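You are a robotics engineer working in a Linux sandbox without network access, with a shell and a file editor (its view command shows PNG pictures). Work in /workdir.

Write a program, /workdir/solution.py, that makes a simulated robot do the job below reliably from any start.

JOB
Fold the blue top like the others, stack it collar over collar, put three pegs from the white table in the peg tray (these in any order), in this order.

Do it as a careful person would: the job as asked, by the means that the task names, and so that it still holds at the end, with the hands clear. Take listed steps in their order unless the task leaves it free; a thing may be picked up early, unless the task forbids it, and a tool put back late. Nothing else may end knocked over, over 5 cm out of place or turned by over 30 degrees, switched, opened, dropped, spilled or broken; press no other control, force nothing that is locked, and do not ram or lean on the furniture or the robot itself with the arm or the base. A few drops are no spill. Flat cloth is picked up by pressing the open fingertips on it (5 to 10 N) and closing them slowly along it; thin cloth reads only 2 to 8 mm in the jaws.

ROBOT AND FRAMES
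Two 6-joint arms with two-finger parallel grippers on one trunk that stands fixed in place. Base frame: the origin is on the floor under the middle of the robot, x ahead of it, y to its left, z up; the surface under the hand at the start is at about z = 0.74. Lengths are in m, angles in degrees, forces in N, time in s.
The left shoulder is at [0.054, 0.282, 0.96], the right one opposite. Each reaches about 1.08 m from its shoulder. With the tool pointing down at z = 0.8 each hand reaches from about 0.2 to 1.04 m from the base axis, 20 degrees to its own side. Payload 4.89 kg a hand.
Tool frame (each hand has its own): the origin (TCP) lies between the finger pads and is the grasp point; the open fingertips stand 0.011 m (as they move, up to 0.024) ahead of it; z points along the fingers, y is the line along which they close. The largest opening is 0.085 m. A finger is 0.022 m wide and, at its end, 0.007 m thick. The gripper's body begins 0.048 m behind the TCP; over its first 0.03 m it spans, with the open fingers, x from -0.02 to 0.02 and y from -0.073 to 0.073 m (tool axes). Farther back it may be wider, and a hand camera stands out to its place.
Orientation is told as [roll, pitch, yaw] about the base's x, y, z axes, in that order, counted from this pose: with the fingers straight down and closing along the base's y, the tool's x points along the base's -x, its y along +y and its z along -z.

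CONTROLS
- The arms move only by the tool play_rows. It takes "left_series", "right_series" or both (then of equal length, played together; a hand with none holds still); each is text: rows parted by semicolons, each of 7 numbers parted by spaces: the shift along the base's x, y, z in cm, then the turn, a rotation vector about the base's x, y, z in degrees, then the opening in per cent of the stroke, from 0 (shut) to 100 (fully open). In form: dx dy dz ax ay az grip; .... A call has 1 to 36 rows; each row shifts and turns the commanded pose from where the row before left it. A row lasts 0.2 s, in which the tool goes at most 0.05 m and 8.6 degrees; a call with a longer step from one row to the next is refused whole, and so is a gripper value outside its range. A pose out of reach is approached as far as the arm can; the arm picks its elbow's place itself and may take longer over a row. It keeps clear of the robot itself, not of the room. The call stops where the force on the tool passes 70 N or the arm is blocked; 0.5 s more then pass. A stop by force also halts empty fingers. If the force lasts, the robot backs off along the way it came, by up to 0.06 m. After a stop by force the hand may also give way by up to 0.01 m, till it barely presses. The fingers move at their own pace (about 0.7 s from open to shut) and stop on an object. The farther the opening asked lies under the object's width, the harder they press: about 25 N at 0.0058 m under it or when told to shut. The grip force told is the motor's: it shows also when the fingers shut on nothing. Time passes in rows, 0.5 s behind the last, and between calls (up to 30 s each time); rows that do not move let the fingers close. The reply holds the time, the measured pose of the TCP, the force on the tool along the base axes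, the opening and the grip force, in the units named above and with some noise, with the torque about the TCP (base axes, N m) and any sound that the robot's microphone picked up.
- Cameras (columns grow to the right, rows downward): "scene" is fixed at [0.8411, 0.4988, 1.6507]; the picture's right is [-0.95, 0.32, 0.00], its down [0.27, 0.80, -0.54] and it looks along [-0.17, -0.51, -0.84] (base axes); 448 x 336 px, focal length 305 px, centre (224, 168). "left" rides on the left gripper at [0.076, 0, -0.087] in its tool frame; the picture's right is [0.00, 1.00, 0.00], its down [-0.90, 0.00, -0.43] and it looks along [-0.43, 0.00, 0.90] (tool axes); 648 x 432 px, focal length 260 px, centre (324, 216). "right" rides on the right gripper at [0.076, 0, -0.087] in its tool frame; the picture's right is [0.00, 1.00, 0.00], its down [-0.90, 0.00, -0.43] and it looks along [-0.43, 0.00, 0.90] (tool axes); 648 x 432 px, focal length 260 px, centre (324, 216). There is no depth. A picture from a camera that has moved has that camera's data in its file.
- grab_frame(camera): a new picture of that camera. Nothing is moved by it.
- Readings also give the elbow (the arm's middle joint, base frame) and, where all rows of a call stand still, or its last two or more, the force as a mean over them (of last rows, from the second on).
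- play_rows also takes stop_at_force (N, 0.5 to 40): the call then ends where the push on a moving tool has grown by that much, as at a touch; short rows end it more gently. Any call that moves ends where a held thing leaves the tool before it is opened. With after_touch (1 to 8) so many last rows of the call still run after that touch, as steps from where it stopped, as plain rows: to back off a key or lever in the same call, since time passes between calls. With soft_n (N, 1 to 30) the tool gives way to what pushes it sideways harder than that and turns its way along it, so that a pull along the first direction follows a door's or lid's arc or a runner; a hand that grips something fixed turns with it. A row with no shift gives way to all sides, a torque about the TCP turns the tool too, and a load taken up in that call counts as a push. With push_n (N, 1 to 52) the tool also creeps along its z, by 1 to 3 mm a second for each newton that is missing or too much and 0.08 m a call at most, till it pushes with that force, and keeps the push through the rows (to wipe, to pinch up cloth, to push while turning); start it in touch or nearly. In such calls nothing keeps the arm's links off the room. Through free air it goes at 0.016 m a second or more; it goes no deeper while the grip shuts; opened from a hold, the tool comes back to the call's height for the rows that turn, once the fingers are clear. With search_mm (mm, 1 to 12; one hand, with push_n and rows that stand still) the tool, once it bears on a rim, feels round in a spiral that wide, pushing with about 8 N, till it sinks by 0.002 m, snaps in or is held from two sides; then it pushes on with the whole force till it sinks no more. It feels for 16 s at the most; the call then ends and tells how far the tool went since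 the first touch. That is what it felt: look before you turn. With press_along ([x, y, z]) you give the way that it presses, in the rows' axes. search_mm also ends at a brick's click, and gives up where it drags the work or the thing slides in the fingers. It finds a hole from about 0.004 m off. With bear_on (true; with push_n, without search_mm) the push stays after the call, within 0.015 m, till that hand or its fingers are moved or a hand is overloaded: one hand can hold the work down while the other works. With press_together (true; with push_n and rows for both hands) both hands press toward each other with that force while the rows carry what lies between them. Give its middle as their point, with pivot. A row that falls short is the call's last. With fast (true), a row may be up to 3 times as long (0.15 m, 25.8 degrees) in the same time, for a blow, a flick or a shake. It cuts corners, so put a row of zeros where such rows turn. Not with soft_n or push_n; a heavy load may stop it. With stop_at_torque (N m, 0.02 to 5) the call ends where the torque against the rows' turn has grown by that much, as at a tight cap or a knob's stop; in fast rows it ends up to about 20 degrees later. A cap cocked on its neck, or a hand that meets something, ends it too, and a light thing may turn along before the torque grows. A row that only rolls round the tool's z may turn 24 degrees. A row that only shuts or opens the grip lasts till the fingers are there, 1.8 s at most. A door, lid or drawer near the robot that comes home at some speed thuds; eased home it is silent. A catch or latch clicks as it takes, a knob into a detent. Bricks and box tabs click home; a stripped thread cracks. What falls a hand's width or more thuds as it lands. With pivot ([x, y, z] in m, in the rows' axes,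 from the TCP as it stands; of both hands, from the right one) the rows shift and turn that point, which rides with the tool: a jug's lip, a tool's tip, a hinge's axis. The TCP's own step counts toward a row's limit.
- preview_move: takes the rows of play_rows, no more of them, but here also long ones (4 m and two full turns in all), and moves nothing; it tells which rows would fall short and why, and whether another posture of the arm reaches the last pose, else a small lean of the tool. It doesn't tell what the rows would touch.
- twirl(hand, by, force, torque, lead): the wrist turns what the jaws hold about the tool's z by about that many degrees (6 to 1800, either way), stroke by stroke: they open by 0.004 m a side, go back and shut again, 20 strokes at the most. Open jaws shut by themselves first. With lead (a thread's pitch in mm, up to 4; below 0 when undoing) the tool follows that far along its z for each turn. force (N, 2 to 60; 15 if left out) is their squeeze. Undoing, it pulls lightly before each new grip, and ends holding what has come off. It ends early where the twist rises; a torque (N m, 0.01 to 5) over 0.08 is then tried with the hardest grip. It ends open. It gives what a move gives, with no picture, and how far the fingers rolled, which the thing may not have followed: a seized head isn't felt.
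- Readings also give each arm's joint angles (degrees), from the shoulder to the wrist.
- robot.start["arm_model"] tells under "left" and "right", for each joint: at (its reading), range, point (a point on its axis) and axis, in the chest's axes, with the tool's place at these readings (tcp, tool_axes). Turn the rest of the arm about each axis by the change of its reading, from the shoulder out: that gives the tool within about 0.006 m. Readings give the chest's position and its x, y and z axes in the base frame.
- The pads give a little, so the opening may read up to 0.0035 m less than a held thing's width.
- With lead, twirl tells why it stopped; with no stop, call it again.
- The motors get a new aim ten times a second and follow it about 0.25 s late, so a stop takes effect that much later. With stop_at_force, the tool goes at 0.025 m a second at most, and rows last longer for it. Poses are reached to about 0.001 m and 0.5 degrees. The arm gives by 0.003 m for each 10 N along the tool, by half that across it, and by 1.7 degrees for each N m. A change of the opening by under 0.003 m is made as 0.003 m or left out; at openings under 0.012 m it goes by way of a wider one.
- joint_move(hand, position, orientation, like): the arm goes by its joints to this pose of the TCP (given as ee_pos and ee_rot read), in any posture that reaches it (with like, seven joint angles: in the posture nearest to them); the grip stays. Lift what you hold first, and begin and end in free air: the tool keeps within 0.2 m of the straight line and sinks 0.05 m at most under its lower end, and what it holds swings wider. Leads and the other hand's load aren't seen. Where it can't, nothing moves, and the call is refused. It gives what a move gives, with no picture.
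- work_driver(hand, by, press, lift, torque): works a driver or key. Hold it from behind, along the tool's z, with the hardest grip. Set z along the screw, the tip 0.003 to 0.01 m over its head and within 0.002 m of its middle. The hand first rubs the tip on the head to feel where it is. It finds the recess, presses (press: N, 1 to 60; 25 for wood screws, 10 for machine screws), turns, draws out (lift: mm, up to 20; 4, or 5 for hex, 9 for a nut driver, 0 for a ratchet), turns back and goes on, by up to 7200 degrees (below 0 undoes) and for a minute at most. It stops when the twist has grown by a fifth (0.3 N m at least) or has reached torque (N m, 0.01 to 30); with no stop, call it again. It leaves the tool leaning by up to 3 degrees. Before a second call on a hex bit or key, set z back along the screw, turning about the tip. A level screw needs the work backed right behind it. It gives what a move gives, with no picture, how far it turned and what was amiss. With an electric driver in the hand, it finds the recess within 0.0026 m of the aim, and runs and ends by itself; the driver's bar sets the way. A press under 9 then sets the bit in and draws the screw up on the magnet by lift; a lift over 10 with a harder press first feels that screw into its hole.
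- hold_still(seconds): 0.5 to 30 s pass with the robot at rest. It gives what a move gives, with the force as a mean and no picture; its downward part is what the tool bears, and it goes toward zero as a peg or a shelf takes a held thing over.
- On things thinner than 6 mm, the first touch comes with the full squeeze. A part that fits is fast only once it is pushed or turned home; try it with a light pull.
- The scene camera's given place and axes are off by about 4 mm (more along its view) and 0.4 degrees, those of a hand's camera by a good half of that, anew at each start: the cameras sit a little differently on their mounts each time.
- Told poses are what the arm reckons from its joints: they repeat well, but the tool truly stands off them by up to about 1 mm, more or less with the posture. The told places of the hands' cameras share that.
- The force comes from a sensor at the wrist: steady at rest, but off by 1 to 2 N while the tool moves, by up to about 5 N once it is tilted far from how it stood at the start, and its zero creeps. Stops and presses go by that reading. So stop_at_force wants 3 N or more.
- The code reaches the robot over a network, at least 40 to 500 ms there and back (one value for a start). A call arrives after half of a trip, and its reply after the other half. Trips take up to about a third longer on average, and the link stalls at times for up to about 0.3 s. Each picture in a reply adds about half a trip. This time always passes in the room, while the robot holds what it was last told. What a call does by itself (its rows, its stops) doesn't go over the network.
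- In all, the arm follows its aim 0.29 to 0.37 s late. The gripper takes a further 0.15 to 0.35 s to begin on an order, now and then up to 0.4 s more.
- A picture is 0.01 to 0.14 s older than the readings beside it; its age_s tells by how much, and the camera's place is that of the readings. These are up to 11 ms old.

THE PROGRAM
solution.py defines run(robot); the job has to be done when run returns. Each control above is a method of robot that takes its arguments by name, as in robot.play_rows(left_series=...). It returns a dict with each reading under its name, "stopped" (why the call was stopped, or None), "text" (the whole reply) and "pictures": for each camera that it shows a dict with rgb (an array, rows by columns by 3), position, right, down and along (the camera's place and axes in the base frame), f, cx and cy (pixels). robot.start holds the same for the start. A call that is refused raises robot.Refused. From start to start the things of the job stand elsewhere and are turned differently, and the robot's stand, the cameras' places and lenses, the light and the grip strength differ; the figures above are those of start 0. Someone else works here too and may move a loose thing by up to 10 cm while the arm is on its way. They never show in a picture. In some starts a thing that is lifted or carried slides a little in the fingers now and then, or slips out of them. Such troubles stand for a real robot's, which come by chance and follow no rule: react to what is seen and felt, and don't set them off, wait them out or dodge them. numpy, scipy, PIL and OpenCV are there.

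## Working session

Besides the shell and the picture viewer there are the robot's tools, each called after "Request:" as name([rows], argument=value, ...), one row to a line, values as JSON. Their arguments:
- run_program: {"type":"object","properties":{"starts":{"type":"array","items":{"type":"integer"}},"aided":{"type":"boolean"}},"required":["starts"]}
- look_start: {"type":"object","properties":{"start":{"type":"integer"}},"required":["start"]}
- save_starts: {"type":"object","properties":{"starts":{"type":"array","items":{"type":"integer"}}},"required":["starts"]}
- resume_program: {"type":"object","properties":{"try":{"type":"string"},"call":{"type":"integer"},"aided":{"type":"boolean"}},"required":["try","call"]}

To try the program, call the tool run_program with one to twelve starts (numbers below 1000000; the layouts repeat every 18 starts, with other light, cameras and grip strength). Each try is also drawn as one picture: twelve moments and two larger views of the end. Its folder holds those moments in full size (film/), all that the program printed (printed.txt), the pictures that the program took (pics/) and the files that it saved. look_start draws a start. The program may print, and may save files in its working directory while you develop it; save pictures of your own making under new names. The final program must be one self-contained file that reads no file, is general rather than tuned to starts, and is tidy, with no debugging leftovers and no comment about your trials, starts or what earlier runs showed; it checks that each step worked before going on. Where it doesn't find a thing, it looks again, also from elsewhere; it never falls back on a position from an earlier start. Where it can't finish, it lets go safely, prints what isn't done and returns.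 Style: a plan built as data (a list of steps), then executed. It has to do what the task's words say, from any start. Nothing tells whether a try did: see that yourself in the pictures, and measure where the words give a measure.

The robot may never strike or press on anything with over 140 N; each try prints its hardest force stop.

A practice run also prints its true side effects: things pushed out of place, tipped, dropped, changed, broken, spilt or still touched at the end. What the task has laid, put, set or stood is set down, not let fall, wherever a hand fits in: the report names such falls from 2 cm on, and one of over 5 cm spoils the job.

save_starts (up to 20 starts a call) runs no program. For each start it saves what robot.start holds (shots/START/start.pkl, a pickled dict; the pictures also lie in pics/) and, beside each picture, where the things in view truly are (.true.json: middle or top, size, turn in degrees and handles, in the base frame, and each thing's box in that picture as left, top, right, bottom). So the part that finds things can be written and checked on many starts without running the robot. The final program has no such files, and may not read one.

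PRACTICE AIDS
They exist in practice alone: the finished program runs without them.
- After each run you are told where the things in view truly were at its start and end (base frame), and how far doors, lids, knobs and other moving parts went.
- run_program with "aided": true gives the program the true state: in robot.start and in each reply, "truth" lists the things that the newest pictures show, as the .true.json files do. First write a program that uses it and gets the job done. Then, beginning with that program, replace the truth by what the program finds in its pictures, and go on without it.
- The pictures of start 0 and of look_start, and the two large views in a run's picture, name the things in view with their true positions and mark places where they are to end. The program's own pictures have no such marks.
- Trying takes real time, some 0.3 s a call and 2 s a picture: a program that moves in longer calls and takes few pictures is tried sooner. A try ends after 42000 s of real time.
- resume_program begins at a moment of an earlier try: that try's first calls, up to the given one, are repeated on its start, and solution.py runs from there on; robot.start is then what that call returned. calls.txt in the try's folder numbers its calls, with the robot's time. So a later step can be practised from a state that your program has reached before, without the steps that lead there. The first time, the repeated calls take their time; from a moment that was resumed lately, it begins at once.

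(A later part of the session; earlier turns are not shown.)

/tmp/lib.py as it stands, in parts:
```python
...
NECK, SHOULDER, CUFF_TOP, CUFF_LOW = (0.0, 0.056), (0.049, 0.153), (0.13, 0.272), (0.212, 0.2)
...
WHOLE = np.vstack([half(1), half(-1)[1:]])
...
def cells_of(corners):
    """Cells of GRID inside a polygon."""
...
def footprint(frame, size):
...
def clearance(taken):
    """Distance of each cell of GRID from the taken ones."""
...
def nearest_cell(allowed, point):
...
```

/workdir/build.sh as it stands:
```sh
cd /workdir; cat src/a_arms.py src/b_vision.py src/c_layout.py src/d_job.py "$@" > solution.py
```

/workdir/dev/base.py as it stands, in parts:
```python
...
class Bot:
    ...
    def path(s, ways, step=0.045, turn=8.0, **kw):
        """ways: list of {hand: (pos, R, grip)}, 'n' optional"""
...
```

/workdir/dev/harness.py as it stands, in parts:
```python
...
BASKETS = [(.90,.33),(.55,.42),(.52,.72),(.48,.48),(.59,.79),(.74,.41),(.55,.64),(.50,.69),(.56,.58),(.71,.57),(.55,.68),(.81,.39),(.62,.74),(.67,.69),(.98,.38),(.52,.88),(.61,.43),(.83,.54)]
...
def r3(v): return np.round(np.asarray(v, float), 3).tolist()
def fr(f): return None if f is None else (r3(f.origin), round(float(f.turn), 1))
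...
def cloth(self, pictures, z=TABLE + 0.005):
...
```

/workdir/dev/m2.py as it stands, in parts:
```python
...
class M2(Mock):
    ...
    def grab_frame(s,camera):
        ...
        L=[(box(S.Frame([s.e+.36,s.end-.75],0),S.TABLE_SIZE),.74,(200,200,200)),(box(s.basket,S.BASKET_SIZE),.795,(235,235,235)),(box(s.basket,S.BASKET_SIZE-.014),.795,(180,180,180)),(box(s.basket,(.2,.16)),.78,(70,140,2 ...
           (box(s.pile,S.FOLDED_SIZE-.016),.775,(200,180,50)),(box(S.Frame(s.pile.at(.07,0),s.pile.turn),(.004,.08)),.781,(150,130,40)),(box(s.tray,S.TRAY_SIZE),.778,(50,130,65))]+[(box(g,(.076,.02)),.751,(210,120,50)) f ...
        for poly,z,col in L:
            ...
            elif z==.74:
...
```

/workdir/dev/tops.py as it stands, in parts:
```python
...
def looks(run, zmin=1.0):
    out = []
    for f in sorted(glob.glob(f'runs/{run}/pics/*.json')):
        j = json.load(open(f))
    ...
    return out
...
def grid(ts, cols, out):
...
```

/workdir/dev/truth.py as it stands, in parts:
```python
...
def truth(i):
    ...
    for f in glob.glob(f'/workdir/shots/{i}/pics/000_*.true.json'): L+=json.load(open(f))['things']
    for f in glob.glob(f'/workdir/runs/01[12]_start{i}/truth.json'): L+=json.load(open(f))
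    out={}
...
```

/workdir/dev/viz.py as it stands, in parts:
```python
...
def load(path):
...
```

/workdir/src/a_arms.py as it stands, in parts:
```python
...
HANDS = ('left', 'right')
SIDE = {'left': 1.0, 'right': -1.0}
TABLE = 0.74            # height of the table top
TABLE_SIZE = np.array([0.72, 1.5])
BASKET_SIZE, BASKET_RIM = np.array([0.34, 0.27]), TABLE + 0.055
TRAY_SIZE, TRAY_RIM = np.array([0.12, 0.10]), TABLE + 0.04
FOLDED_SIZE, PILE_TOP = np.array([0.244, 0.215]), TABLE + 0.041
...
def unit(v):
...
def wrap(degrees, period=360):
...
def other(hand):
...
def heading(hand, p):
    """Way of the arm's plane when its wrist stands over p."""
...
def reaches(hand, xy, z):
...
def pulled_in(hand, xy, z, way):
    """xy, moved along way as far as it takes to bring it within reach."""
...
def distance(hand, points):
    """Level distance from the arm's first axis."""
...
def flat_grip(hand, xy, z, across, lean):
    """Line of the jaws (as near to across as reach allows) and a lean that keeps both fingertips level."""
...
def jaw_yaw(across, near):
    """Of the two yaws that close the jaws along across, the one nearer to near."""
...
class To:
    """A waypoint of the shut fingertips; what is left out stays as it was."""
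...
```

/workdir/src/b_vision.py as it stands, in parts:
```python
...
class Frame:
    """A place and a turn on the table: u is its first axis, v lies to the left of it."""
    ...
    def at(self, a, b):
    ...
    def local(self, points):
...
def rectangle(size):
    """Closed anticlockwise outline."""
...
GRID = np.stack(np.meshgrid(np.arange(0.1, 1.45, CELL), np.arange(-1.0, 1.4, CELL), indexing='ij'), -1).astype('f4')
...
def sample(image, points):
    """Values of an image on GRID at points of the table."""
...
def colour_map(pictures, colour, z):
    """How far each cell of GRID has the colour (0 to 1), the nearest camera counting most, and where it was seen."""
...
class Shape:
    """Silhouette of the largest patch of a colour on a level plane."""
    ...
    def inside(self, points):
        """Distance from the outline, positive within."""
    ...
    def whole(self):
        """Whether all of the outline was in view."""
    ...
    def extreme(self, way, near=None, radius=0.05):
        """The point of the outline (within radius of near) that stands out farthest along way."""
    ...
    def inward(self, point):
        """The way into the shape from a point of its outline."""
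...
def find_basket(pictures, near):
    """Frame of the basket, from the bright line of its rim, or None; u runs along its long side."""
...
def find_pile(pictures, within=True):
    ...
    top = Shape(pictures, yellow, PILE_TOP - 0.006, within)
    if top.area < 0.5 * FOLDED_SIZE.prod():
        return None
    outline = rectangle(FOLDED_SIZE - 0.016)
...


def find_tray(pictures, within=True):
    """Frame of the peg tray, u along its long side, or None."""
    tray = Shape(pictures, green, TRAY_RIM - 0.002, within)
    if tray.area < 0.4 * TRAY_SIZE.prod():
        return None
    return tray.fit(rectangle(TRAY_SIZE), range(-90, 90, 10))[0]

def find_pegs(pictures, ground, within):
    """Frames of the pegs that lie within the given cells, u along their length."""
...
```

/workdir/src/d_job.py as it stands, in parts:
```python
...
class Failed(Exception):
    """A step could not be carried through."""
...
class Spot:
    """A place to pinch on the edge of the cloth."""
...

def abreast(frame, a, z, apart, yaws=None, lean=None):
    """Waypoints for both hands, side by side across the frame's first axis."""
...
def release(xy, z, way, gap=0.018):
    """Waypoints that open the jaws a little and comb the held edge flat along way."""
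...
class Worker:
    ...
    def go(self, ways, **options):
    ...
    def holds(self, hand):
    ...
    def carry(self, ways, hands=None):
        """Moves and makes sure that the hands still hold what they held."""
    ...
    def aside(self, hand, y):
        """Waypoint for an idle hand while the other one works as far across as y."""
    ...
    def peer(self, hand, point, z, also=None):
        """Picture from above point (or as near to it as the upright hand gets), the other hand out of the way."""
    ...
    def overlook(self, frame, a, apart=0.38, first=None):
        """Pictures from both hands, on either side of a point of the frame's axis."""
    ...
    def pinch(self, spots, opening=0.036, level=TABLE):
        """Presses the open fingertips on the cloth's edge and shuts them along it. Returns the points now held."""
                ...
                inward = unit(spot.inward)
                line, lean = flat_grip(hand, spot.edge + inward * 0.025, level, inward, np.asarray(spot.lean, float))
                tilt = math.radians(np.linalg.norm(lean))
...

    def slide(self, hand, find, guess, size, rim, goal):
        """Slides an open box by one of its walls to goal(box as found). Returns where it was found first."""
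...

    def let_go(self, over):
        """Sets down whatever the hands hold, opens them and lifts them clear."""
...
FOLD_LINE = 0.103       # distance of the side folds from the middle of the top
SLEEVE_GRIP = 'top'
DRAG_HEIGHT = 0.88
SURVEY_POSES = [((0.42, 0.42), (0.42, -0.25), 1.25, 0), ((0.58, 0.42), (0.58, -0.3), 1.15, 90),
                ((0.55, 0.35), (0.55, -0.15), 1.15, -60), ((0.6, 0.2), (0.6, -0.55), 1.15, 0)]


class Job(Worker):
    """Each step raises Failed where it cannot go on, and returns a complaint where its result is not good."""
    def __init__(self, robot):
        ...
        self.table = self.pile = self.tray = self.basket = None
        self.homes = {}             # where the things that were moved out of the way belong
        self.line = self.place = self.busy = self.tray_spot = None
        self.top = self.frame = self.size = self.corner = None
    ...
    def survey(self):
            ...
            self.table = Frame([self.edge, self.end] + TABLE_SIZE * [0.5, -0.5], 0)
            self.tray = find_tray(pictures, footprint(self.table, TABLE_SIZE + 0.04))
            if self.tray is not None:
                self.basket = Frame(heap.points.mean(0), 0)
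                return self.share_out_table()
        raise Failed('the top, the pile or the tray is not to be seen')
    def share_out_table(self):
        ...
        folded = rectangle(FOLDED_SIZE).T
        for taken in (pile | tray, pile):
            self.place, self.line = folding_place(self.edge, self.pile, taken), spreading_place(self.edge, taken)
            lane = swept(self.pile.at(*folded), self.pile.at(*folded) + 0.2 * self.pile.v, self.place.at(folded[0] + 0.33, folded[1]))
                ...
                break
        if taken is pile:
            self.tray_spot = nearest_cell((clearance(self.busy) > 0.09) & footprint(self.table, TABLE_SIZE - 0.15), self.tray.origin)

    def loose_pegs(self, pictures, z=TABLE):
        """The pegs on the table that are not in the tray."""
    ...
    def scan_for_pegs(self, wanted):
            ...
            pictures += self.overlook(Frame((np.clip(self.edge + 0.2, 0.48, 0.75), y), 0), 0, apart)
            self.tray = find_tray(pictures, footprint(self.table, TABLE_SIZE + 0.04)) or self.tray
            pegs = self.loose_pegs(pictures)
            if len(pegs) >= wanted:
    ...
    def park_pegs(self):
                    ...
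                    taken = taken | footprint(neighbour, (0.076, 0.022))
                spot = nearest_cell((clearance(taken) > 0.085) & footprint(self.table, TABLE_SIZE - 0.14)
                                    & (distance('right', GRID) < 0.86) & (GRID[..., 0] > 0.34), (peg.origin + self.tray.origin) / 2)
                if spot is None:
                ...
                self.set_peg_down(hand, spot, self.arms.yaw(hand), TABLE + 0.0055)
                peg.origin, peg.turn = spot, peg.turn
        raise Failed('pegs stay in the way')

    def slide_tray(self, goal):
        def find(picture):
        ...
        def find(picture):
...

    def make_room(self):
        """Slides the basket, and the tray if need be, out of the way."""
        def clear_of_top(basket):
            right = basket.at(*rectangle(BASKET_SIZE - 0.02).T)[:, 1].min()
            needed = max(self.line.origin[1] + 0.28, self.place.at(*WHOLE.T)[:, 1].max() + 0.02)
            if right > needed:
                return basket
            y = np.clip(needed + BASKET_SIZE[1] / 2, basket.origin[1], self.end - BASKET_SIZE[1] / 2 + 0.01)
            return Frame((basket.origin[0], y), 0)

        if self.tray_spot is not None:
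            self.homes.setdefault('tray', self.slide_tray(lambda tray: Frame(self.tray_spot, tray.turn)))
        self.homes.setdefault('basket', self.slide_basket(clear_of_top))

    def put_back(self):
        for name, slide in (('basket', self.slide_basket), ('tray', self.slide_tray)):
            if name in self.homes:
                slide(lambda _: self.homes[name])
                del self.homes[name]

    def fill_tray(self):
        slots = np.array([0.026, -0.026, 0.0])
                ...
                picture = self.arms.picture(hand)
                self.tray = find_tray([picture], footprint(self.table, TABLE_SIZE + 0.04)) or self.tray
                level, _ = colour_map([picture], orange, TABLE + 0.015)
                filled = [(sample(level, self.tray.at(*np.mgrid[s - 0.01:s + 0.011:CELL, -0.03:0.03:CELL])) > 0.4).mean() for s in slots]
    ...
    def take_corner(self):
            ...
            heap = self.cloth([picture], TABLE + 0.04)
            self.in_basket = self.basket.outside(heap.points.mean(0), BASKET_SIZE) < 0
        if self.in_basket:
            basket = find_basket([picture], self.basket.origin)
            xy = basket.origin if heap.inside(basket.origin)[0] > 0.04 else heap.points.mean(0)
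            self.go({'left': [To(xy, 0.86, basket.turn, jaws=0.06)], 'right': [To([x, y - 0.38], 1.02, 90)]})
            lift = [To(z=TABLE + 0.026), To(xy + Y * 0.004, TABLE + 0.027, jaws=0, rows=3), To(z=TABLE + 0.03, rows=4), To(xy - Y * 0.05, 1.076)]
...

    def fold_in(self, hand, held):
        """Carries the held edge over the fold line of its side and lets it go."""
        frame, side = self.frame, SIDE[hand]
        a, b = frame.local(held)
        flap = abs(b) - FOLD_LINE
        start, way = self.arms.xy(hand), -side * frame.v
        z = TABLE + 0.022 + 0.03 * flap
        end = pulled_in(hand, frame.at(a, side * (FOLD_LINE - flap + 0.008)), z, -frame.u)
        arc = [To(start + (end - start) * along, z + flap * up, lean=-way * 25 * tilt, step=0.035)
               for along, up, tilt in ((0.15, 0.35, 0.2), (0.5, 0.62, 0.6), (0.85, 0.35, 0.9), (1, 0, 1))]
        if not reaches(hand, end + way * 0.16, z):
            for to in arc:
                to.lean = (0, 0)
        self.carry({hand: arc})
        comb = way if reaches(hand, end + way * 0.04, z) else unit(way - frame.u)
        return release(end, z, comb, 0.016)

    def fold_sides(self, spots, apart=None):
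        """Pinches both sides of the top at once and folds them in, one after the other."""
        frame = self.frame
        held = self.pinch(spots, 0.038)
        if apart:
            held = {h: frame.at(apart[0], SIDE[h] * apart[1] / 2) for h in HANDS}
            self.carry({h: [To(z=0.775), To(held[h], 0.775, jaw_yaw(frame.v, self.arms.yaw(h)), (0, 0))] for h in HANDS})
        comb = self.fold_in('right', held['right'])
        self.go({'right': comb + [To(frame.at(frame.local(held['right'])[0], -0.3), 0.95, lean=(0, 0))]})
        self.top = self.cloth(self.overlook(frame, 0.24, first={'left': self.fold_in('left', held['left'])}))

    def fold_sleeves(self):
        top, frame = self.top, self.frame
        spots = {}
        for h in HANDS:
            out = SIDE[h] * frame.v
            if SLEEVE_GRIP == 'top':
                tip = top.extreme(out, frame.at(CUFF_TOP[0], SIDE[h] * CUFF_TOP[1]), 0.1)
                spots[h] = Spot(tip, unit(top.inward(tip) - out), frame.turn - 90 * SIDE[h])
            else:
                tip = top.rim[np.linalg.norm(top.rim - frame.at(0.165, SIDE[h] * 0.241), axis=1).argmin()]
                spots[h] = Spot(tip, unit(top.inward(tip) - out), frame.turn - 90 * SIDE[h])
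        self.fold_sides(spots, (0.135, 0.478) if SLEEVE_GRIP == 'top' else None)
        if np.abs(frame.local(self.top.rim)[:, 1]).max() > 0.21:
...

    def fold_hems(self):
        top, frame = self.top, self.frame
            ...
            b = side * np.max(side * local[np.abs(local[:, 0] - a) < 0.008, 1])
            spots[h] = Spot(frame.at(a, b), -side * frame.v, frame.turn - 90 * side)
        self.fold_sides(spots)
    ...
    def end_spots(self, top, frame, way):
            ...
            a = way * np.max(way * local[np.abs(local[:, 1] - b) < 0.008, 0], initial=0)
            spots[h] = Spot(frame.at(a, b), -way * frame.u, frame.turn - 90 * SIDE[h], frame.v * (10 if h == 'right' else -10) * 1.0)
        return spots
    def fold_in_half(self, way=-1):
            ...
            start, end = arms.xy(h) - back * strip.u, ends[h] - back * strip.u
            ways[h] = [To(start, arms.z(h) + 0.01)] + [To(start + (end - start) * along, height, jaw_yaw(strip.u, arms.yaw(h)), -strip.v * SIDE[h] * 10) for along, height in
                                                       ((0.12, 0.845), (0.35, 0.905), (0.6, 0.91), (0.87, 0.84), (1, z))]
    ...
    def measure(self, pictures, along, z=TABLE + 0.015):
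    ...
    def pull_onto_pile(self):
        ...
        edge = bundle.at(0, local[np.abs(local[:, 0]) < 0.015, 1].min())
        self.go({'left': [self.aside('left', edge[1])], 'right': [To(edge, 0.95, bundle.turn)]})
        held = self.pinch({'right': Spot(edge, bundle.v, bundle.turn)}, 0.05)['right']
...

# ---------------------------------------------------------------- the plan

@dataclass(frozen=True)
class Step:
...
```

```bash
cd /workdir; python3 - <<'E'
p='src/d_job.py'; s=open(p).read()
def rep(a,b,n=1):
    global s
    assert s.count(a)>=1,(a,s.count(a)); s=s.replace(a,b)
def between(a,b,new):
    global s
    i=s.index(a); j=s.index(b,i); s=s[:i]+new+s[j:]
rep('''def abreast(frame''','''class Box(Frame):
    """The basket or the tray; once it has been slid away, home is where it belongs."""

    def __init__(self, frame, size, rim, hand, find):
        super().__init__(frame.origin, frame.turn)
        self.size, self.rim, self.hand, self.find, self.home = size, rim, hand, find, None

    def move_to(self, frame):
        super().__init__(frame.origin, frame.turn)

    def see(self, pictures):
        """Takes its place from the pictures. Returns whether it shows in them."""
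        frame = self.find(pictures)
        if frame:
            self.move_to(frame)
        return frame is not None


def abreast(frame''')
between('    def slide(self','    def let_go','''    def slide(self, box, goal):
        """Slides an open box by one of its walls to goal(), which is asked for once the box has been looked at."""
        hand, target = box.hand, None
        for _ in range(4):
            if not box.see([self.peer(hand, box.origin, box.rim + 1.3 * box.size[1])]):
                raise Failed('the thing to be moved is not in view')
            target = target or goal()
            turn = wrap(target.turn - box.turn, 180)
            if np.linalg.norm(box.origin - target.origin) < 0.02 and abs(turn) < 8:
                return
            wall = (0.004 - box.size[1] / 2) * np.sign(box.v[1])
            yaw = jaw_yaw(box.v, heading(hand, box.origin))
            self.go({hand: [To(box.at(0, wall), box.rim + 0.06, yaw, jaws=0.05), To(z=box.rim - 0.005)]})
            self.go({hand: [To(z=box.rim - 0.02)]}, stop_at_force=5)
            self.go({hand: [To(z=box.rim - 0.0199, jaws=0, rows=4)]})
            way = []
            if self.holds(hand):
                box.home = box.home or Frame(box.origin, box.turn)
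                box.move_to(Frame(target.origin, box.turn + turn))
                way = [To(box.at(0, wall), box.rim - 0.019, yaw + turn, step=0.025)]
            self.go({hand: way + [To(z=box.rim - 0.0189, jaws=0.03, rows=3), To(z=box.rim + 0.1)]})
        raise Failed('the thing does not slide to its place')

''')
rep("        self.homes = {}             # where the things that were moved out of the way belong\n","")
rep('''            self.tray = find_tray(pictures, footprint(self.table, TABLE_SIZE + 0.04))
            if self.tray is not None:
                self.basket = Frame(heap.points.mean(0), 0)
''','''            within = footprint(self.table, TABLE_SIZE + 0.04)
            tray = find_tray(pictures, within)
            if tray is not None:
                self.tray = Box(tray, TRAY_SIZE, TRAY_RIM, 'right', lambda seen: find_tray(seen, within))
                self.basket = Box(Frame(heap.points.mean(0), 0), BASKET_SIZE, BASKET_RIM, 'left', lambda seen: find_basket(seen, self.basket.origin))
''')
rep("            self.tray = find_tray(pictures, footprint(self.table, TABLE_SIZE + 0.04)) or self.tray\n","            self.tray.see(pictures)\n")
rep("                self.tray = find_tray([picture], footprint(self.table, TABLE_SIZE + 0.04)) or self.tray\n","                self.tray.see([picture])\n")
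between('    def slide_tray','    def fill_tray','''    def make_room(self):
        """Slides the basket, and the tray if need be, out of the way."""
        def clear_of_top():
            needed = max(self.line.origin[1] + 0.28, self.place.at(*WHOLE.T)[:, 1].max() + 0.02)
            if self.basket.at(*rectangle(BASKET_SIZE - 0.02).T)[:, 1].min() > needed:
                return Frame(self.basket.origin, self.basket.turn)
            y = np.clip(needed + BASKET_SIZE[1] / 2, self.basket.origin[1], self.end - BASKET_SIZE[1] / 2 + 0.01)
            return Frame((self.basket.origin[0], y), 0)

        if self.tray_spot is not None:
            self.slide(self.tray, lambda: Frame(self.tray_spot, self.tray.turn))
        self.slide(self.basket, clear_of_top)

    def put_back(self):
        for box in (self.basket, self.tray):
            if box.home:
                self.slide(box, lambda: box.home)
                box.home = None

''')
rep('''            basket = find_basket([picture], self.basket.origin)
            xy = basket.origin if heap.inside(basket.origin)[0] > 0.04 else heap.points.mean(0)
''','''            basket = self.basket
            basket.see([picture])
            xy = basket.origin if heap.inside(basket.origin)[0] > 0.04 else heap.points.mean(0)
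''')
rep("To(xy, 0.86, basket.turn, jaws=0.06)","To(xy, 0.86, wrap(basket.turn, 180), jaws=0.06)")
rep('''        for taken in (pile | tray, pile):
''','''        for tray_stays in (True, False):
            taken = pile | tray if tray_stays else pile
''')
rep("        if taken is pile:\n","        if not tray_stays:\n")
rep("                peg.origin, peg.turn = spot, peg.turn\n","                peg.origin = spot\n")
rep("flat_grip(hand, spot.edge + inward * 0.025, level, inward,","flat_grip(hand, spot.edge + inward * (opening - 0.008), level + 0.01, inward,")
between('    def fold_in(self','    def fold_hems','''    def fold_in(self, hand, held):
        """Waypoints that carry the held edge over the fold line of its side, and waypoints that let it go."""
        frame, side = self.frame, SIDE[hand]
        a, b = frame.local(held)
        flap = abs(b) - FOLD_LINE
        start, way = self.arms.xy(hand), -side * frame.v
        z = TABLE + 0.022 + 0.03 * flap
        end = pulled_in(hand, frame.at(a, side * (FOLD_LINE - flap + 0.008)), z, -frame.u)
        lean = -way * FOLD_LEAN if reaches(hand, end + way * 0.16, z) else 0 * way
        arc = [To(start + (end - start) * along, z + flap * up, lean=lean * tilt, step=0.035)
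               for along, up, tilt in ((0.15, 0.35, 0.2), (0.5, 0.62, 0.6), (0.85, 0.35, 0.9), (1, 0, 1))]
        comb = way if reaches(hand, end + way * 0.04, z) else unit(way - frame.u)
        return arc, release(end, z, comb, 0.016)

    def fold_sides(self, spots, apart=None):
        """Pinches both sides of the top at once and folds them in, one after the other."""
        frame = self.frame
        held = self.pinch(spots, 0.038)
        if apart:
            held = {h: frame.at(apart[0], SIDE[h] * apart[1] / 2) for h in HANDS}
            self.carry({h: [To(z=0.775), To(held[h], 0.775, frame.turn, (0, 0))] for h in HANDS})
        arc, comb = self.fold_in('right', held['right'])
        self.carry({'right': arc, 'left': [To(lean=-frame.v * 12), To(lean=-frame.v * 26)]})
        self.go({'right': comb + [To(frame.at(frame.local(held['right'])[0], -0.42), 0.95, lean=(0, 0))]})
        arc, comb = self.fold_in('left', held['left'])
        self.carry({'left': arc})
        self.top = self.cloth(self.overlook(frame, 0.24, first={'left': comb}))

    def fold_sleeves(self):
        top, frame = self.top, self.frame
        spots = {}
        for h in HANDS:
            out = SIDE[h] * frame.v
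            if SLEEVE_GRIP == 'top':
                tip = top.extreme(out, frame.at(CUFF_TOP[0], SIDE[h] * CUFF_TOP[1]), 0.1)
            else:
                tip = top.rim[np.linalg.norm(top.rim - frame.at(0.165, SIDE[h] * 0.241), axis=1).argmin()]
            spots[h] = Spot(tip, unit(top.inward(tip) - out), frame.turn)
        self.fold_sides(spots, (0.135, 0.478) if SLEEVE_GRIP == 'top' else None)
        if np.abs(frame.local(self.top.rim)[:, 1]).max() > 0.21:
            return 'a sleeve still sticks out'
        return None

''')
rep("spots[h] = Spot(frame.at(a, b), -side * frame.v, frame.turn - 90 * side)","spots[h] = Spot(frame.at(a, b), -side * frame.v, frame.turn)")
rep("frame.v * (10 if h == 'right' else -10) * 1.0","-SIDE[h] * frame.v * LEAN_APART")
rep("-strip.v * SIDE[h] * 10)","-SIDE[h] * strip.v * LEAN_APART)")
rep("DRAG_HEIGHT = 0.88\n","DRAG_HEIGHT = 0.88\nFOLD_LEAN = 25\nLEAN_APART = 12\n")
between("        self.go({'left': [self.aside('left', edge[1])]","\n\n# ---------------------------------------------------------------- the plan","""        hand = min(HANDS, key=lambda h: distance(h, [edge, pile.at(0, -0.12)]).max() + 0.05 * SIDE[h])
        self.go({other(hand): [self.aside(other(hand), edge[1] if hand == 'right' else pile.at(0, -0.15)[1])], hand: [To(edge, 0.95, bundle.turn)]})
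        held = self.pinch({hand: Spot(edge, bundle.v, bundle.turn)}, 0.05)[hand]
        a, b = bundle.local(held)
        yaw, z = arms.yaw(hand) + pile.turn - bundle.turn, PILE_TOP + 0.025
        self.carry({hand: [To(held - bundle.v * 0.03, 0.86), To(pile.at(a, 0.16), DRAG_HEIGHT, yaw, (0, 0)), To(pile.at(a, 0.02)),
                           To(pile.at(a, b + 0.02), z + 0.03, step=0.03), To(pile.at(a, b), z, rows=2)]})
        self.go({hand: release(arms.xy(hand), z, -pile.v, 0.035)})
        self.stacked = True
        return self.measure([self.peer('right', pile.origin, 1.08)], pile.u, PILE_TOP + 0.015)
""")
open(p,'w').write(s)
E
sh build.sh dev/harness.py dev/fake.py; (python3 dev/m2.py 0 1 2 3 4 5 6 7 8 > /tmp/o1 2>&1 &  python3 dev/m2.py 9 10 11 12 13 14 15 16 17 > /tmp/o2 2>&1; wait); cat /tmp/o1 /tmp/o2 | sed 's/np.float64//g; s/array//g; s/  */ /g' | cut -c1-230
```

```text
 make_room BAD call 28 {'ikright': (19, ([ 1.139, -0.325, 0.862]), None, 0.818)}
 make_room BAD call 30 {'ikright': (9, ([ 1.144, -0.326, 0.792]), None, 0.84)}
 make_room BAD call 31 {'ikright': (0, ([ 1.145, -0.326, 0.778]), None, 0.847)}
 make_room BAD call 32 {'ikright': (3, ([ 1.145, -0.326, 0.778]), None, 0.847)}
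 make_room BAD call 33 {'ikright': (6, ([ 1.139, -0.325, 0.862]), None, 0.818)}
 half_H BAD call 77 {'ikleft': (25, ([1.065, 0.079, 0.78 ]), None, 0.825), 'ikright': (25, ([ 1.061, -0.065, 0.78 ]), None, 0.825)}
 put_back BAD call 93 {'ikright': (10, ([ 1.142, -0.325, 0.792]), None, 0.839)}
 put_back BAD call 94 {'ikright': (0, ([ 1.143, -0.325, 0.778]), None, 0.846)}
 put_back BAD call 95 {'ikright': (3, ([ 1.143, -0.325, 0.778]), None, 0.846)}
 put_back BAD call 96 {'ikright': (0, ([ 1.12 , -0.32 , 0.779]), None, 0.828)}
0 t 364 pics 56
 LAYOUT 0 edge [0.6, 0.69] pile ([0.895, -0.508], 90.3) tray ([0.789, -0.216], 37.9) place ([0.61, 0.002], 0.0) line ([0.63, 0.0], 0.0) spot [ 1.13199997 -0.28999999]
 FAILED park_pegs there is no room to put a peg aside
 FAILED park_pegs there is no room to put a peg aside
 FAILED park_pegs there is no room to put a peg aside
 FAILED park_pegs there is no room to put a peg aside
1 t 280 pics 42
 LAYOUT 1 edge [0.35, 0.74] pile ([0.72, -0.379], -20.8) tray ([0.45, -0.461], 56.5) place ([0.39, -0.019], 0.0) line ([0.38, 0.0], 0.0) spot None
 half_H BAD call 55 {'near': ((0.015), 'upper', 'w2', 6, ([0.36, 0.54, 0.81]), ([0.31, 0.38, 0.81]))}
2 t 290 pics 43
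 LAYOUT 2 edge [0.2, 1.09] pile ([0.553, 0.031], 5.0) tray ([0.54, -0.271], 23.4) place ([0.33, 0.461], -15.0) line ([0.35, 0.418], 0.0) spot None
 lay_by_sleeves BAD call 33 {'ikleft': (7, ([0.31 , 0.394, 0.818]), ([-26.2, -18.8, 159.2, 140.5, 90. , -26.2]), 0.151)}
 half_H BAD call 61 {'ikleft': (6, ([0.302, 0.256, 0.805]), ([ -4.9, -9.8, 158.5, 147.6, 78. , -95. ]), 0.156)}
 fill_tray BAD call 80 {'ikright': (0, ([ 0.329, -0.348, 0.775]), ([-13.7, 1.2, 158.6, 159.8, 90. , -4.6]), 0.155)}
 fill_tray BAD call 81 {'ikright': (2, ([ 0.329, -0.348, 0.775]), ([-13.7, 1.2, 158.6, 159.8, 90. , -4.6]), 0.155)}
 fill_tray BAD call 83 {'ikright': (8, ([ 0.328, -0.486, 0.769]), ([-42.9, 3. , 159.3, 162.3, 90. , -0.3]), 0.15)}
 fill_tray BAD call 94 {'ikright': (0, ([ 0.329, -0.348, 0.775]), ([-13.8, 1.2, 158.6, 159.8, 90. , -4.5]), 0.155)}
 fill_tray BAD call 95 {'ikright': (2, ([ 0.329, -0.348, 0.775]), ([-13.8, 1.2, 158.6, 159.8, 90. , -4.5]), 0.155)}
3 t 288 pics 44
 LAYOUT 3 edge [0.25, 0.94] pile ([0.569, -0.218], 13.4) tray ([0.333, -0.322], -99.1) place ([0.3, 0.172], 0.0) line ([0.35, 0.156], 0.0) spot None
Traceback (most recent call last):
 File "/workdir/dev/m2.py", line 42, in <module>
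 m=M2(i); import builtins; keep=builtins.print
 File "/workdir/dev/m2.py", line 9, in __init__
 s.tray=F(T['peg tray'][0]); s.basket=F(T['wash basket'][0]); s.pile=F(T['folded pyjama top'][0],90) if 'folded pyjama top' in T else S.Frame(S.PILES[i],0); s.held={}; s.start.pop('truth'); s.s.pop('truth',None)
 ~^^^^^^^^^^^^^^^
KeyError: 'wash basket'
Traceback (most recent call last):
 File "/workdir/dev/m2.py", line 42, in <module>
 m=M2(i); import builtins; keep=builtins.print
 File "/workdir/dev/m2.py", line 9, in __init__
 s.tray=F(T['peg tray'][0]); s.basket=F(T['wash basket'][0]); s.pile=F(T['folded pyjama top'][0],90) if 'folded pyjama top' in T else S.Frame(S.PILES[i],0); s.held={}; s.start.pop('truth'); s.s.pop('truth',None)
 ~^^^^^^^^^^^^^^^
KeyError: 'wash basket'
```

```bash
cd /workdir; python3 - <<'E'
p='src/d_job.py'; s=open(p).read()
def rep(a,b,n=1):
    global s
    assert s.count(a)>=1,(a,s.count(a)); s=s.replace(a,b)
rep('''            self.tray_spot = nearest_cell((clearance(self.busy) > 0.09) & footprint(self.table, TABLE_SIZE - 0.15), self.tray.origin)
''','''            from_pile = clearance(pile)
            passable = np.all([sample(from_pile, self.tray.origin + (GRID - self.tray.origin) * t) > 0.075 for t in np.arange(0.3, 1, 0.1)], axis=0)
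            self.tray_spot = nearest_cell((clearance(self.busy) > 0.08) & footprint(self.table, TABLE_SIZE - 0.12) & passable
                                          & (distance('right', GRID) < 0.92), self.tray.origin)
''')
rep("(clearance(taken) > 0.085) & footprint(self.table, TABLE_SIZE - 0.14)","(clearance(taken) > 0.075) & footprint(self.table, TABLE_SIZE - 0.11)")
rep("(GRID[..., 0] > 0.34)","(GRID[..., 0] > 0.36)")
open(p,'w').write(s)
p='dev/m2.py'; s=open(p).read()
rep("s.basket=F(T['wash basket'][0]);","s.basket=F(T['wash basket'][0]) if 'wash basket' in T else S.Frame(S.BASKETS[i],8);")
rep("(box(S.Frame(s.pile.at(.07,0),s.pile.turn),(.004,.08)),.781,(150,130,40))","(box(S.Frame(s.pile.at(.07,0),s.pile.turn),(.006,.08)),.781,(140,126,35))")
open(p,'w').write(s)
E
sh build.sh dev/harness.py dev/fake.py; (python3 dev/m2.py 0 4 5 6 7 8 9 > /tmp/o1 2>&1 &  python3 dev/m2.py 10 11 12 13 14 15 16 17 > /tmp/o2 2>&1; wait); cat /tmp/o1 /tmp/o2 | sed 's/np.float64//g; s/array//g; s/  */ /g' | cut -c1-200
```

```text
 half_H BAD call 66 {'ikleft': (25, ([1.065, 0.079, 0.78 ]), None, 0.825), 'ikright': (25, ([ 1.061, -0.065, 0.78 ]), None, 0.825)}
0 t 323 pics 50
 LAYOUT 0 edge [0.6, 0.69] pile ([0.895, -0.508], 90.3) tray ([0.789, -0.216], 37.9) place ([0.61, 0.002], 0.0) line ([0.63, 0.0], 0.0) spot None
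 FAILED park_pegs there is no room to put a peg aside
 FAILED park_pegs there is no room to put a peg aside
 FAILED park_pegs there is no room to put a peg aside
 FAILED park_pegs there is no room to put a peg aside
4 t 285 pics 44
 LAYOUT 4 edge [0.3, 1.14] pile ([0.647, 0.028], -0.8) tray ([0.503, -0.197], -33.7) place ([0.31, 0.388], -5.0) line ([0.35, 0.354], 0.0) spot None
 half_H BAD call 60 {'ikleft': (13, ([1.024, 0.199, 0.765]), None, 0.819), 'ikright': (23, ([1.009, 0.044, 0.78 ]), None, 0.821)}
5 t 292 pics 46
 LAYOUT 5 edge [0.55, 0.84] pile ([0.948, -0.205], 2.0) tray ([0.752, -0.551], 62.0) place ([0.56, 0.115], 0.0) line ([0.58, 0.122], 0.0) spot None
Traceback (most recent call last):
 File "/workdir/dev/m2.py", line 42, in <module>
 m=M2(i); import builtins; keep=builtins.print
 File "/workdir/dev/m2.py", line 9, in __init__
 s.tray=F(T['peg tray'][0]); s.basket=F(T['wash basket'][0]) if 'wash basket' in T else S.Frame(S.BASKETS[i],8); s.pile=F(T['folded pyjama top'][0],90) if 'folded pyjama top' in T else S.Frame(S.PILES
 ~^^^^^^^^^^^^
KeyError: 'peg tray'
 lay_by_hem BAD call 31 {'near': ((0.024), 'upper', 'cam', 13, ([0.36, 0.62, 1.24]), ([0.28, 0.33, 1.24]))}
 half_H BAD call 55 {'near': ((0.007), 'upper', 'w2', 6, ([0.36, 0.56, 0.81]), ([0.31, 0.39, 0.81]))}
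10 t 276 pics 43
 LAYOUT 10 edge [0.25, 1.09] pile ([0.588, 0.047], -17.3) tray ([0.333, -0.184], 86.4) place ([0.33, 0.477], -15.0) line ([0.35, 0.406], 0.0) spot None
 half_H BAD call 65 {'ikleft': (16, ([1.062, 0.139, 0.765]), None, 0.818), 'ikright': (24, ([ 1.041, -0.009, 0.78 ]), None, 0.828)}
11 t 306 pics 45
 LAYOUT 11 edge [0.6, 0.79] pile ([0.887, -0.299], 1.0) tray ([0.738, -0.529], -50.7) place ([0.6, 0.101], -5.0) line ([0.63, 0.028], 0.0) spot None
12 t 263 pics 41
 LAYOUT 12 edge [0.35, 1.04] pile ([0.717, -0.057], -13.3) tray ([0.455, -0.045], 58.5) place ([0.38, 0.363], -15.0) line ([0.38, 0.312], 0.0) spot None
13 t 307 pics 45
 LAYOUT 13 edge [0.35, 1.14] pile ([0.69, 0.006], -17.0) tray ([0.521, -0.231], -65.4) place ([0.38, 0.426], -15.0) line ([0.38, 0.364], 0.0) spot None
 half_H BAD call 59 {'ikright': (23, ([1.045, 0.005, 0.78 ]), None, 0.835), 'ikleft': (15, ([1.047, 0.16 , 0.765]), None, 0.817)}
 half_H BAD call 60 {'ikright': (1, ([1.038, 0.005, 0.798]), None, 0.82)}
14 t 286 pics 44
 LAYOUT 14 edge [0.65, 0.84] pile ([0.972, -0.248], 8.0) tray ([0.739, -0.496], -74.2) place ([0.59, 0.082], 0.0) line ([0.68, 0.094], 0.0) spot None
15 t 270 pics 41
 LAYOUT 15 edge [0.3, 1.19] pile ([0.626, 0.034], -1.1) tray ([0.447, -0.194], -42.9) place ([0.33, 0.424], -10.0) line ([0.35, 0.362], 0.0) spot None
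16 t 294 pics 44
 LAYOUT 16 edge [0.4, 0.9] pile ([0.744, -0.254], 6.8) tray ([0.782, -0.464], 15.0) place ([0.42, 0.116], -5.0) line ([0.43, 0.084], 0.0) spot None
 half_H BAD call 59 {'ikleft': (13, ([1.042, 0.195, 0.765]), None, 0.819), 'ikright': (17, ([1. , 0.038, 0.766]), None, 0.818)}
17 t 291 pics 44
 LAYOUT 17 edge [0.55, 0.84] pile ([0.95, -0.195], -10.0) tray ([0.738, -0.513], 15.1) place ([0.57, 0.195], -10.0) line ([0.58, 0.15], 0.0) spot None
```

```bash
cd /workdir; python3 - <<'E'
p='src/b_vision.py'; s=open(p).read()
s=s.replace("    if top.area < 0.5 * FOLDED_SIZE.prod():\n","    if top.area < 0.5 * FOLDED_SIZE.prod() or not top.whole():\n")
s=s.replace("    if tray.area < 0.4 * TRAY_SIZE.prod():\n","    if tray.area < 0.4 * TRAY_SIZE.prod() or not tray.whole():\n")
open(p,'w').write(s)
E
sh build.sh dev/harness.py; cat > dev/surv.py <<'E'
import sys,time; sys.path.insert(0,'dev'); sys.path.insert(0,'.')
from tops import *; from truth import *; import solution as S
ts=[]
for i in map(int,sys.argv[1:]):
    d=glob.glob(f'runs/01[12]_start{i}')[0]; fs=[f[:-5] for f in sorted(glob.glob(d+'/pics/*.json')) if 'scene' not in f and '/000' not in f]; P=[load(f) for f in fs]; n=[0]
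    class A:
        def picture(s,h): n[0]+=1; return P[n[0]-1]
    j=S.Job.__new__(S.Job); j.arms=A(); j.go=lambda *a,**k:None; j.tray_spot=None
    try: j.survey()
    except S.Failed as e: print(i,e); continue
    pegs=j.loose_pegs(P); print(i,n[0],'edge',S.r3([j.edge,j.end]),'pile',S.fr(j.pile),'tray',S.fr(j.tray),'place',S.fr(j.place),'line',S.fr(j.line),j.tray_spot,len(pegs))
    im=np.zeros(S.GRID.shape[:2]+(3,),'u1'); im[S.footprint(j.table,S.TABLE_SIZE)]=200; im[j.busy&(im[...,0]>0)]=(220,160,160); im[S.cells_of(j.place.at(*S.WHOLE.T))]=(70,140,200)
    im[S.footprint(j.pile,S.FOLDED_SIZE)]=(220,200,40); im[S.footprint(j.tray,S.TRAY_SIZE)]=(40,140,60)
    for p in pegs: im[S.footprint(p,(.076,.022))]=(230,100,20)
    if j.tray_spot is not None: im[S.footprint(S.Frame(j.tray_spot,j.tray.turn),S.TRAY_SIZE)]=(120,220,120)
    im=np.ascontiguousarray(im[::-3,::-3][:, 60:]); cv2.putText(im,str(i),(3,14),0,0.5,(255,255,0),1); ts.append(im)
grid(ts,3,'/tmp/a.png')
E
python3 dev/surv.py $(seq 0 17)
```

```text
0 the top, the pile or the tray is not to be seen
1 the top, the pile or the tray is not to be seen
2 4 edge [0.198, 1.09] pile ([0.551, 0.028], 5.9) tray ([0.54, -0.271], 24.1) place ([0.33, 0.458], -15.0) line ([0.35, 0.414], 0.0) None 3
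3 4 edge [0.25, 0.938] pile ([0.564, -0.222], 11.4) tray ([0.332, -0.32], 80.8) place ([0.31, 0.178], 0.0) line ([0.35, 0.156], 0.0) None 3
4 the top, the pile or the tray is not to be seen
5 the top, the pile or the tray is not to be seen
6 4 edge [0.194, 1.09] pile ([0.488, 0.031], 2.2) tray ([0.367, -0.28], -66.7) place ([0.33, 0.471], -15.0) line ([0.35, 0.426], 0.0) None 4
7 4 edge [0.198, 1.1] pile ([0.515, -0.088], -8.2) tray ([0.353, -0.337], 14.9) place ([0.35, 0.362], -20.0) line ([0.35, 0.324], 0.0) None 4
8 4 edge [0.3, 0.988] pile ([0.612, -0.14], -0.0) tray ([0.401, -0.422], -6.8) place ([0.32, 0.26], -5.0) line ([0.35, 0.186], 0.0) None 3
9 4 edge [0.35, 1.04] pile ([0.566, -0.1], -5.4) tray ([0.607, -0.334], -36.2) place ([0.38, 0.35], -20.0) line ([0.38, 0.308], 0.0) None 3
10 4 edge [0.248, 1.09] pile ([0.583, 0.046], -17.7) tray ([0.334, -0.181], 85.6) place ([0.33, 0.476], -15.0) line ([0.35, 0.406], 0.0) None 4
11 the top, the pile or the tray is not to be seen
12 6 edge [0.35, 1.044] pile ([0.713, -0.059], -13.6) tray ([0.456, -0.048], 58.7) place ([0.38, 0.361], -15.0) line ([0.38, 0.31], 0.0) None 3
13 the top, the pile or the tray is not to be seen
14 the top, the pile or the tray is not to be seen
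15 8 edge [0.298, 1.194] pile ([0.624, 0.033], -0.2) tray ([0.447, -0.193], -41.3) place ([0.32, 0.433], -10.0) line ([0.35, 0.358], 0.0) None 4
16 the top, the pile or the tray is not to be seen
17 the top, the pile or the tray is not to be seen
```

View /tmp/a.png

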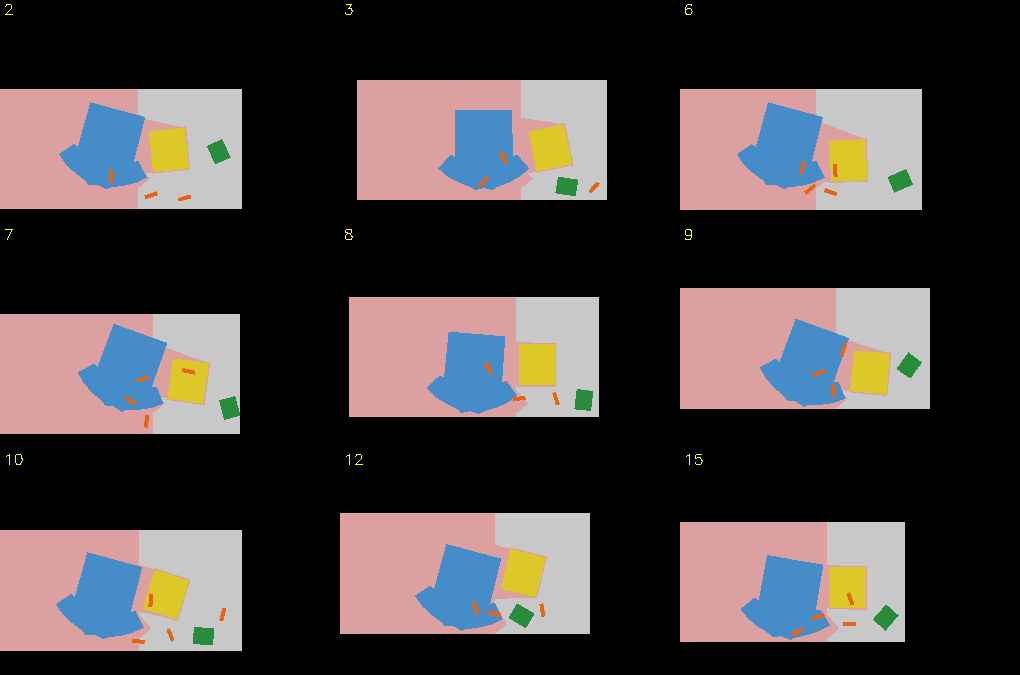

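```bash
cd /workdir; python3 dev/sheet.py /tmp/a.png 3 430 runs/011_start7/pics/003_right.png runs/011_start7/pics/011_right.png runs/011_start6/pics/003_right.png runs/012_start15/pics/003_right.png runs/011_start10/pics/003_right.png runs/011_start10/pics/011_right.png
```

```text
(no output)
```

View /tmp/a.png

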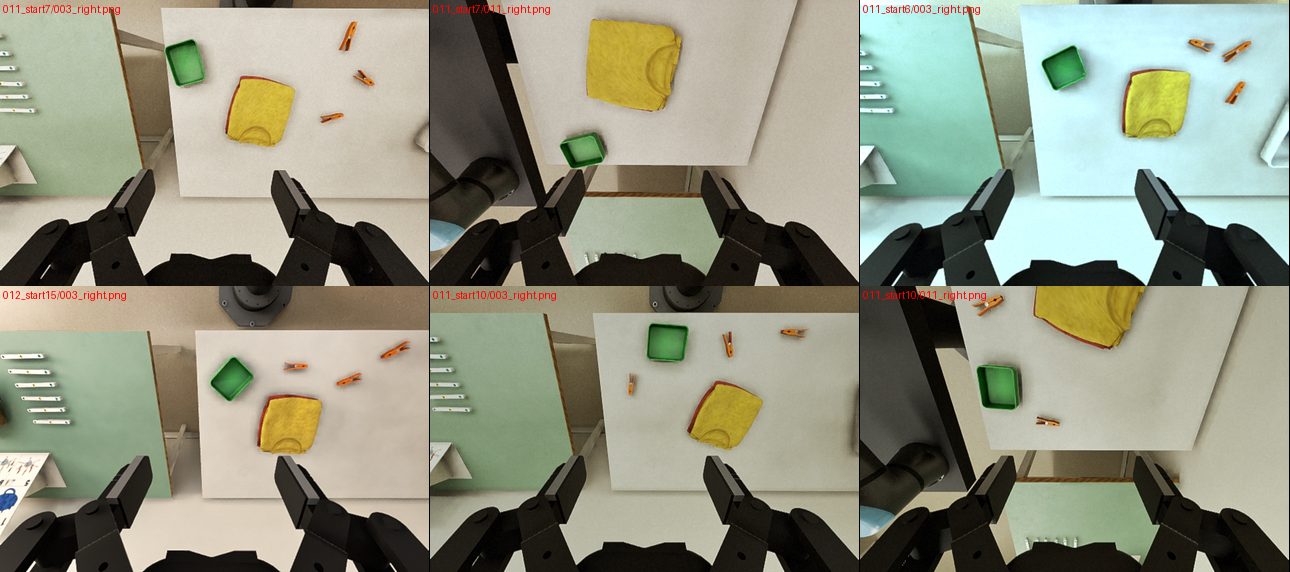

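```bash
cd /workdir; python3 - <<'E'
import sys,time; sys.path.insert(0,'dev'); sys.path.insert(0,'.')
from tops import *; from truth import *; import solution as S
for i in range(18):
    d=glob.glob(f'runs/01[12]_start{i}')[0]; fs=[f[:-5] for f in sorted(glob.glob(d+'/pics/*.json')) if 'scene' not in f and '/000' not in f]; P=[load(f) for f in fs]
    o=[]
    for n in (4,8):
        a=S.Shape(P[:n],S.yellow,S.PILE_TOP-.006); w=S.cells_of([[.2,-.85],[1.3,-.85],[1.3,.5],[.2,.5]]); b=S.Shape(P[:n],S.green,S.TRAY_RIM,w); h=S.Shape(P[:n],S.blue,.78)
        o.append('%.3f %s %s| %.4f %s| %.3f'%(a.area,a.whole(),a.points.mean(0).round(2),b.area,b.whole(),h.area))
    lv,_=S.colour_map(P[:8],S.orange,.751)
    pg=S.find_pegs(P[:8],.74,w)
    print(i,len(P),[f[-9:-6].strip('_') for f in fs[:8]] if i==0 else '',o,[round(float(np.percentile(lv[S.footprint(p,(.076,.022))],85)),2) for p in pg])
E
```

```text
0 8 ['/00', '003', '/00', '007', '/01', '011', '/01', '015'] ['0.034 False [ 0.89 -0.48]| 0.0132 True| 0.041', '0.035 False [ 0.89 -0.48]| 0.0134 True| 0.041'] [0.97, 1.0, 0.8, 1.0, 1.0]
1 8  ['0.042 False [ 0.71 -0.38]| 0.0125 True| 0.036', '0.045 False [ 0.72 -0.38]| 0.0122 True| 0.036'] [0.99, 1.0, 1.0]
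2 8  ['0.045 True [0.55 0.03]| 0.0123 True| 0.038', '0.045 True [0.55 0.03]| 0.0122 True| 0.037'] [0.98, 0.95, 0.98, 0.91]
3 8  ['0.044 True [ 0.56 -0.22]| 0.0119 True| 0.034', '0.046 True [ 0.57 -0.22]| 0.0121 True| 0.034'] [0.89, 0.87, 0.99, 0.7]
4 8  ['0.044 False [0.64 0.03]| 0.0118 True| 0.038', '0.045 False [0.65 0.03]| 0.0124 True| 0.038'] [0.98, 0.71, 0.94]
5 8  ['0.044 True [ 0.94 -0.2 ]| 0.0047 False| 0.038', '0.043 True [ 0.94 -0.21]| 0.0088 False| 0.038'] [0.93, 1.0, 1.0]
6 8  ['0.047 True [0.49 0.03]| 0.0116 True| 0.037', '0.046 True [0.49 0.04]| 0.0120 True| 0.035'] [0.85, 0.98, 0.85, 0.86]
7 8  ['0.044 True [ 0.52 -0.09]| 0.0117 True| 0.035', '0.043 True [ 0.52 -0.09]| 0.0119 True| 0.035'] [0.82, 0.59, 0.72, 0.41, 0.85]
8 8  ['0.045 True [ 0.61 -0.14]| 0.0123 True| 0.036', '0.045 True [ 0.61 -0.14]| 0.0127 True| 0.033'] [0.89, 0.92, 0.9, 0.61]
9 8  ['0.045 True [ 0.57 -0.1 ]| 0.0124 True| 0.035', '0.045 True [ 0.57 -0.1 ]| 0.0121 True| 0.035'] [0.96, 0.91, 1.0]
10 8  ['0.045 True [0.59 0.05]| 0.0119 True| 0.037', '0.046 True [0.59 0.05]| 0.0120 True| 0.036'] [0.78, 0.99, 0.81]
11 8  ['0.043 True [ 0.88 -0.3 ]| 0.0060 False| 0.039', '0.043 True [ 0.88 -0.3 ]| 0.0093 False| 0.039'] [1.0, 0.99, 0.99]
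12 8  ['0.045 False [ 0.72 -0.06]| 0.0127 True| 0.037', '0.044 True [ 0.71 -0.06]| 0.0120 True| 0.038'] [0.98, 0.9, 0.81]
13 8  ['0.043 False [0.68 0.  ]| 0.0119 True| 0.032', '0.043 False [0.69 0.  ]| 0.0126 True| 0.036'] [0.93, 0.88, 0.97]
14 8  ['0.044 True [ 0.97 -0.25]| 0.0076 False| 0.042', '0.044 True [ 0.97 -0.25]| 0.0105 False| 0.043'] [0.98, 0.96, 0.92]
15 8  ['0.045 False [0.62 0.03]| 0.0121 True| 0.039', '0.045 True [0.63 0.03]| 0.0133 True| 0.039'] [0.96, 0.94, 0.86]
16 8  ['0.045 True [ 0.74 -0.26]| 0.0089 False| 0.036', '0.045 True [ 0.74 -0.26]| 0.0108 False| 0.035'] [0.94, 0.81, 1.0]
17 8  ['0.044 True [ 0.94 -0.2 ]| 0.0057 False| 0.039', '0.045 True [ 0.94 -0.19]| 0.0094 False| 0.038'] [0.87, 0.97, 0.97]
```

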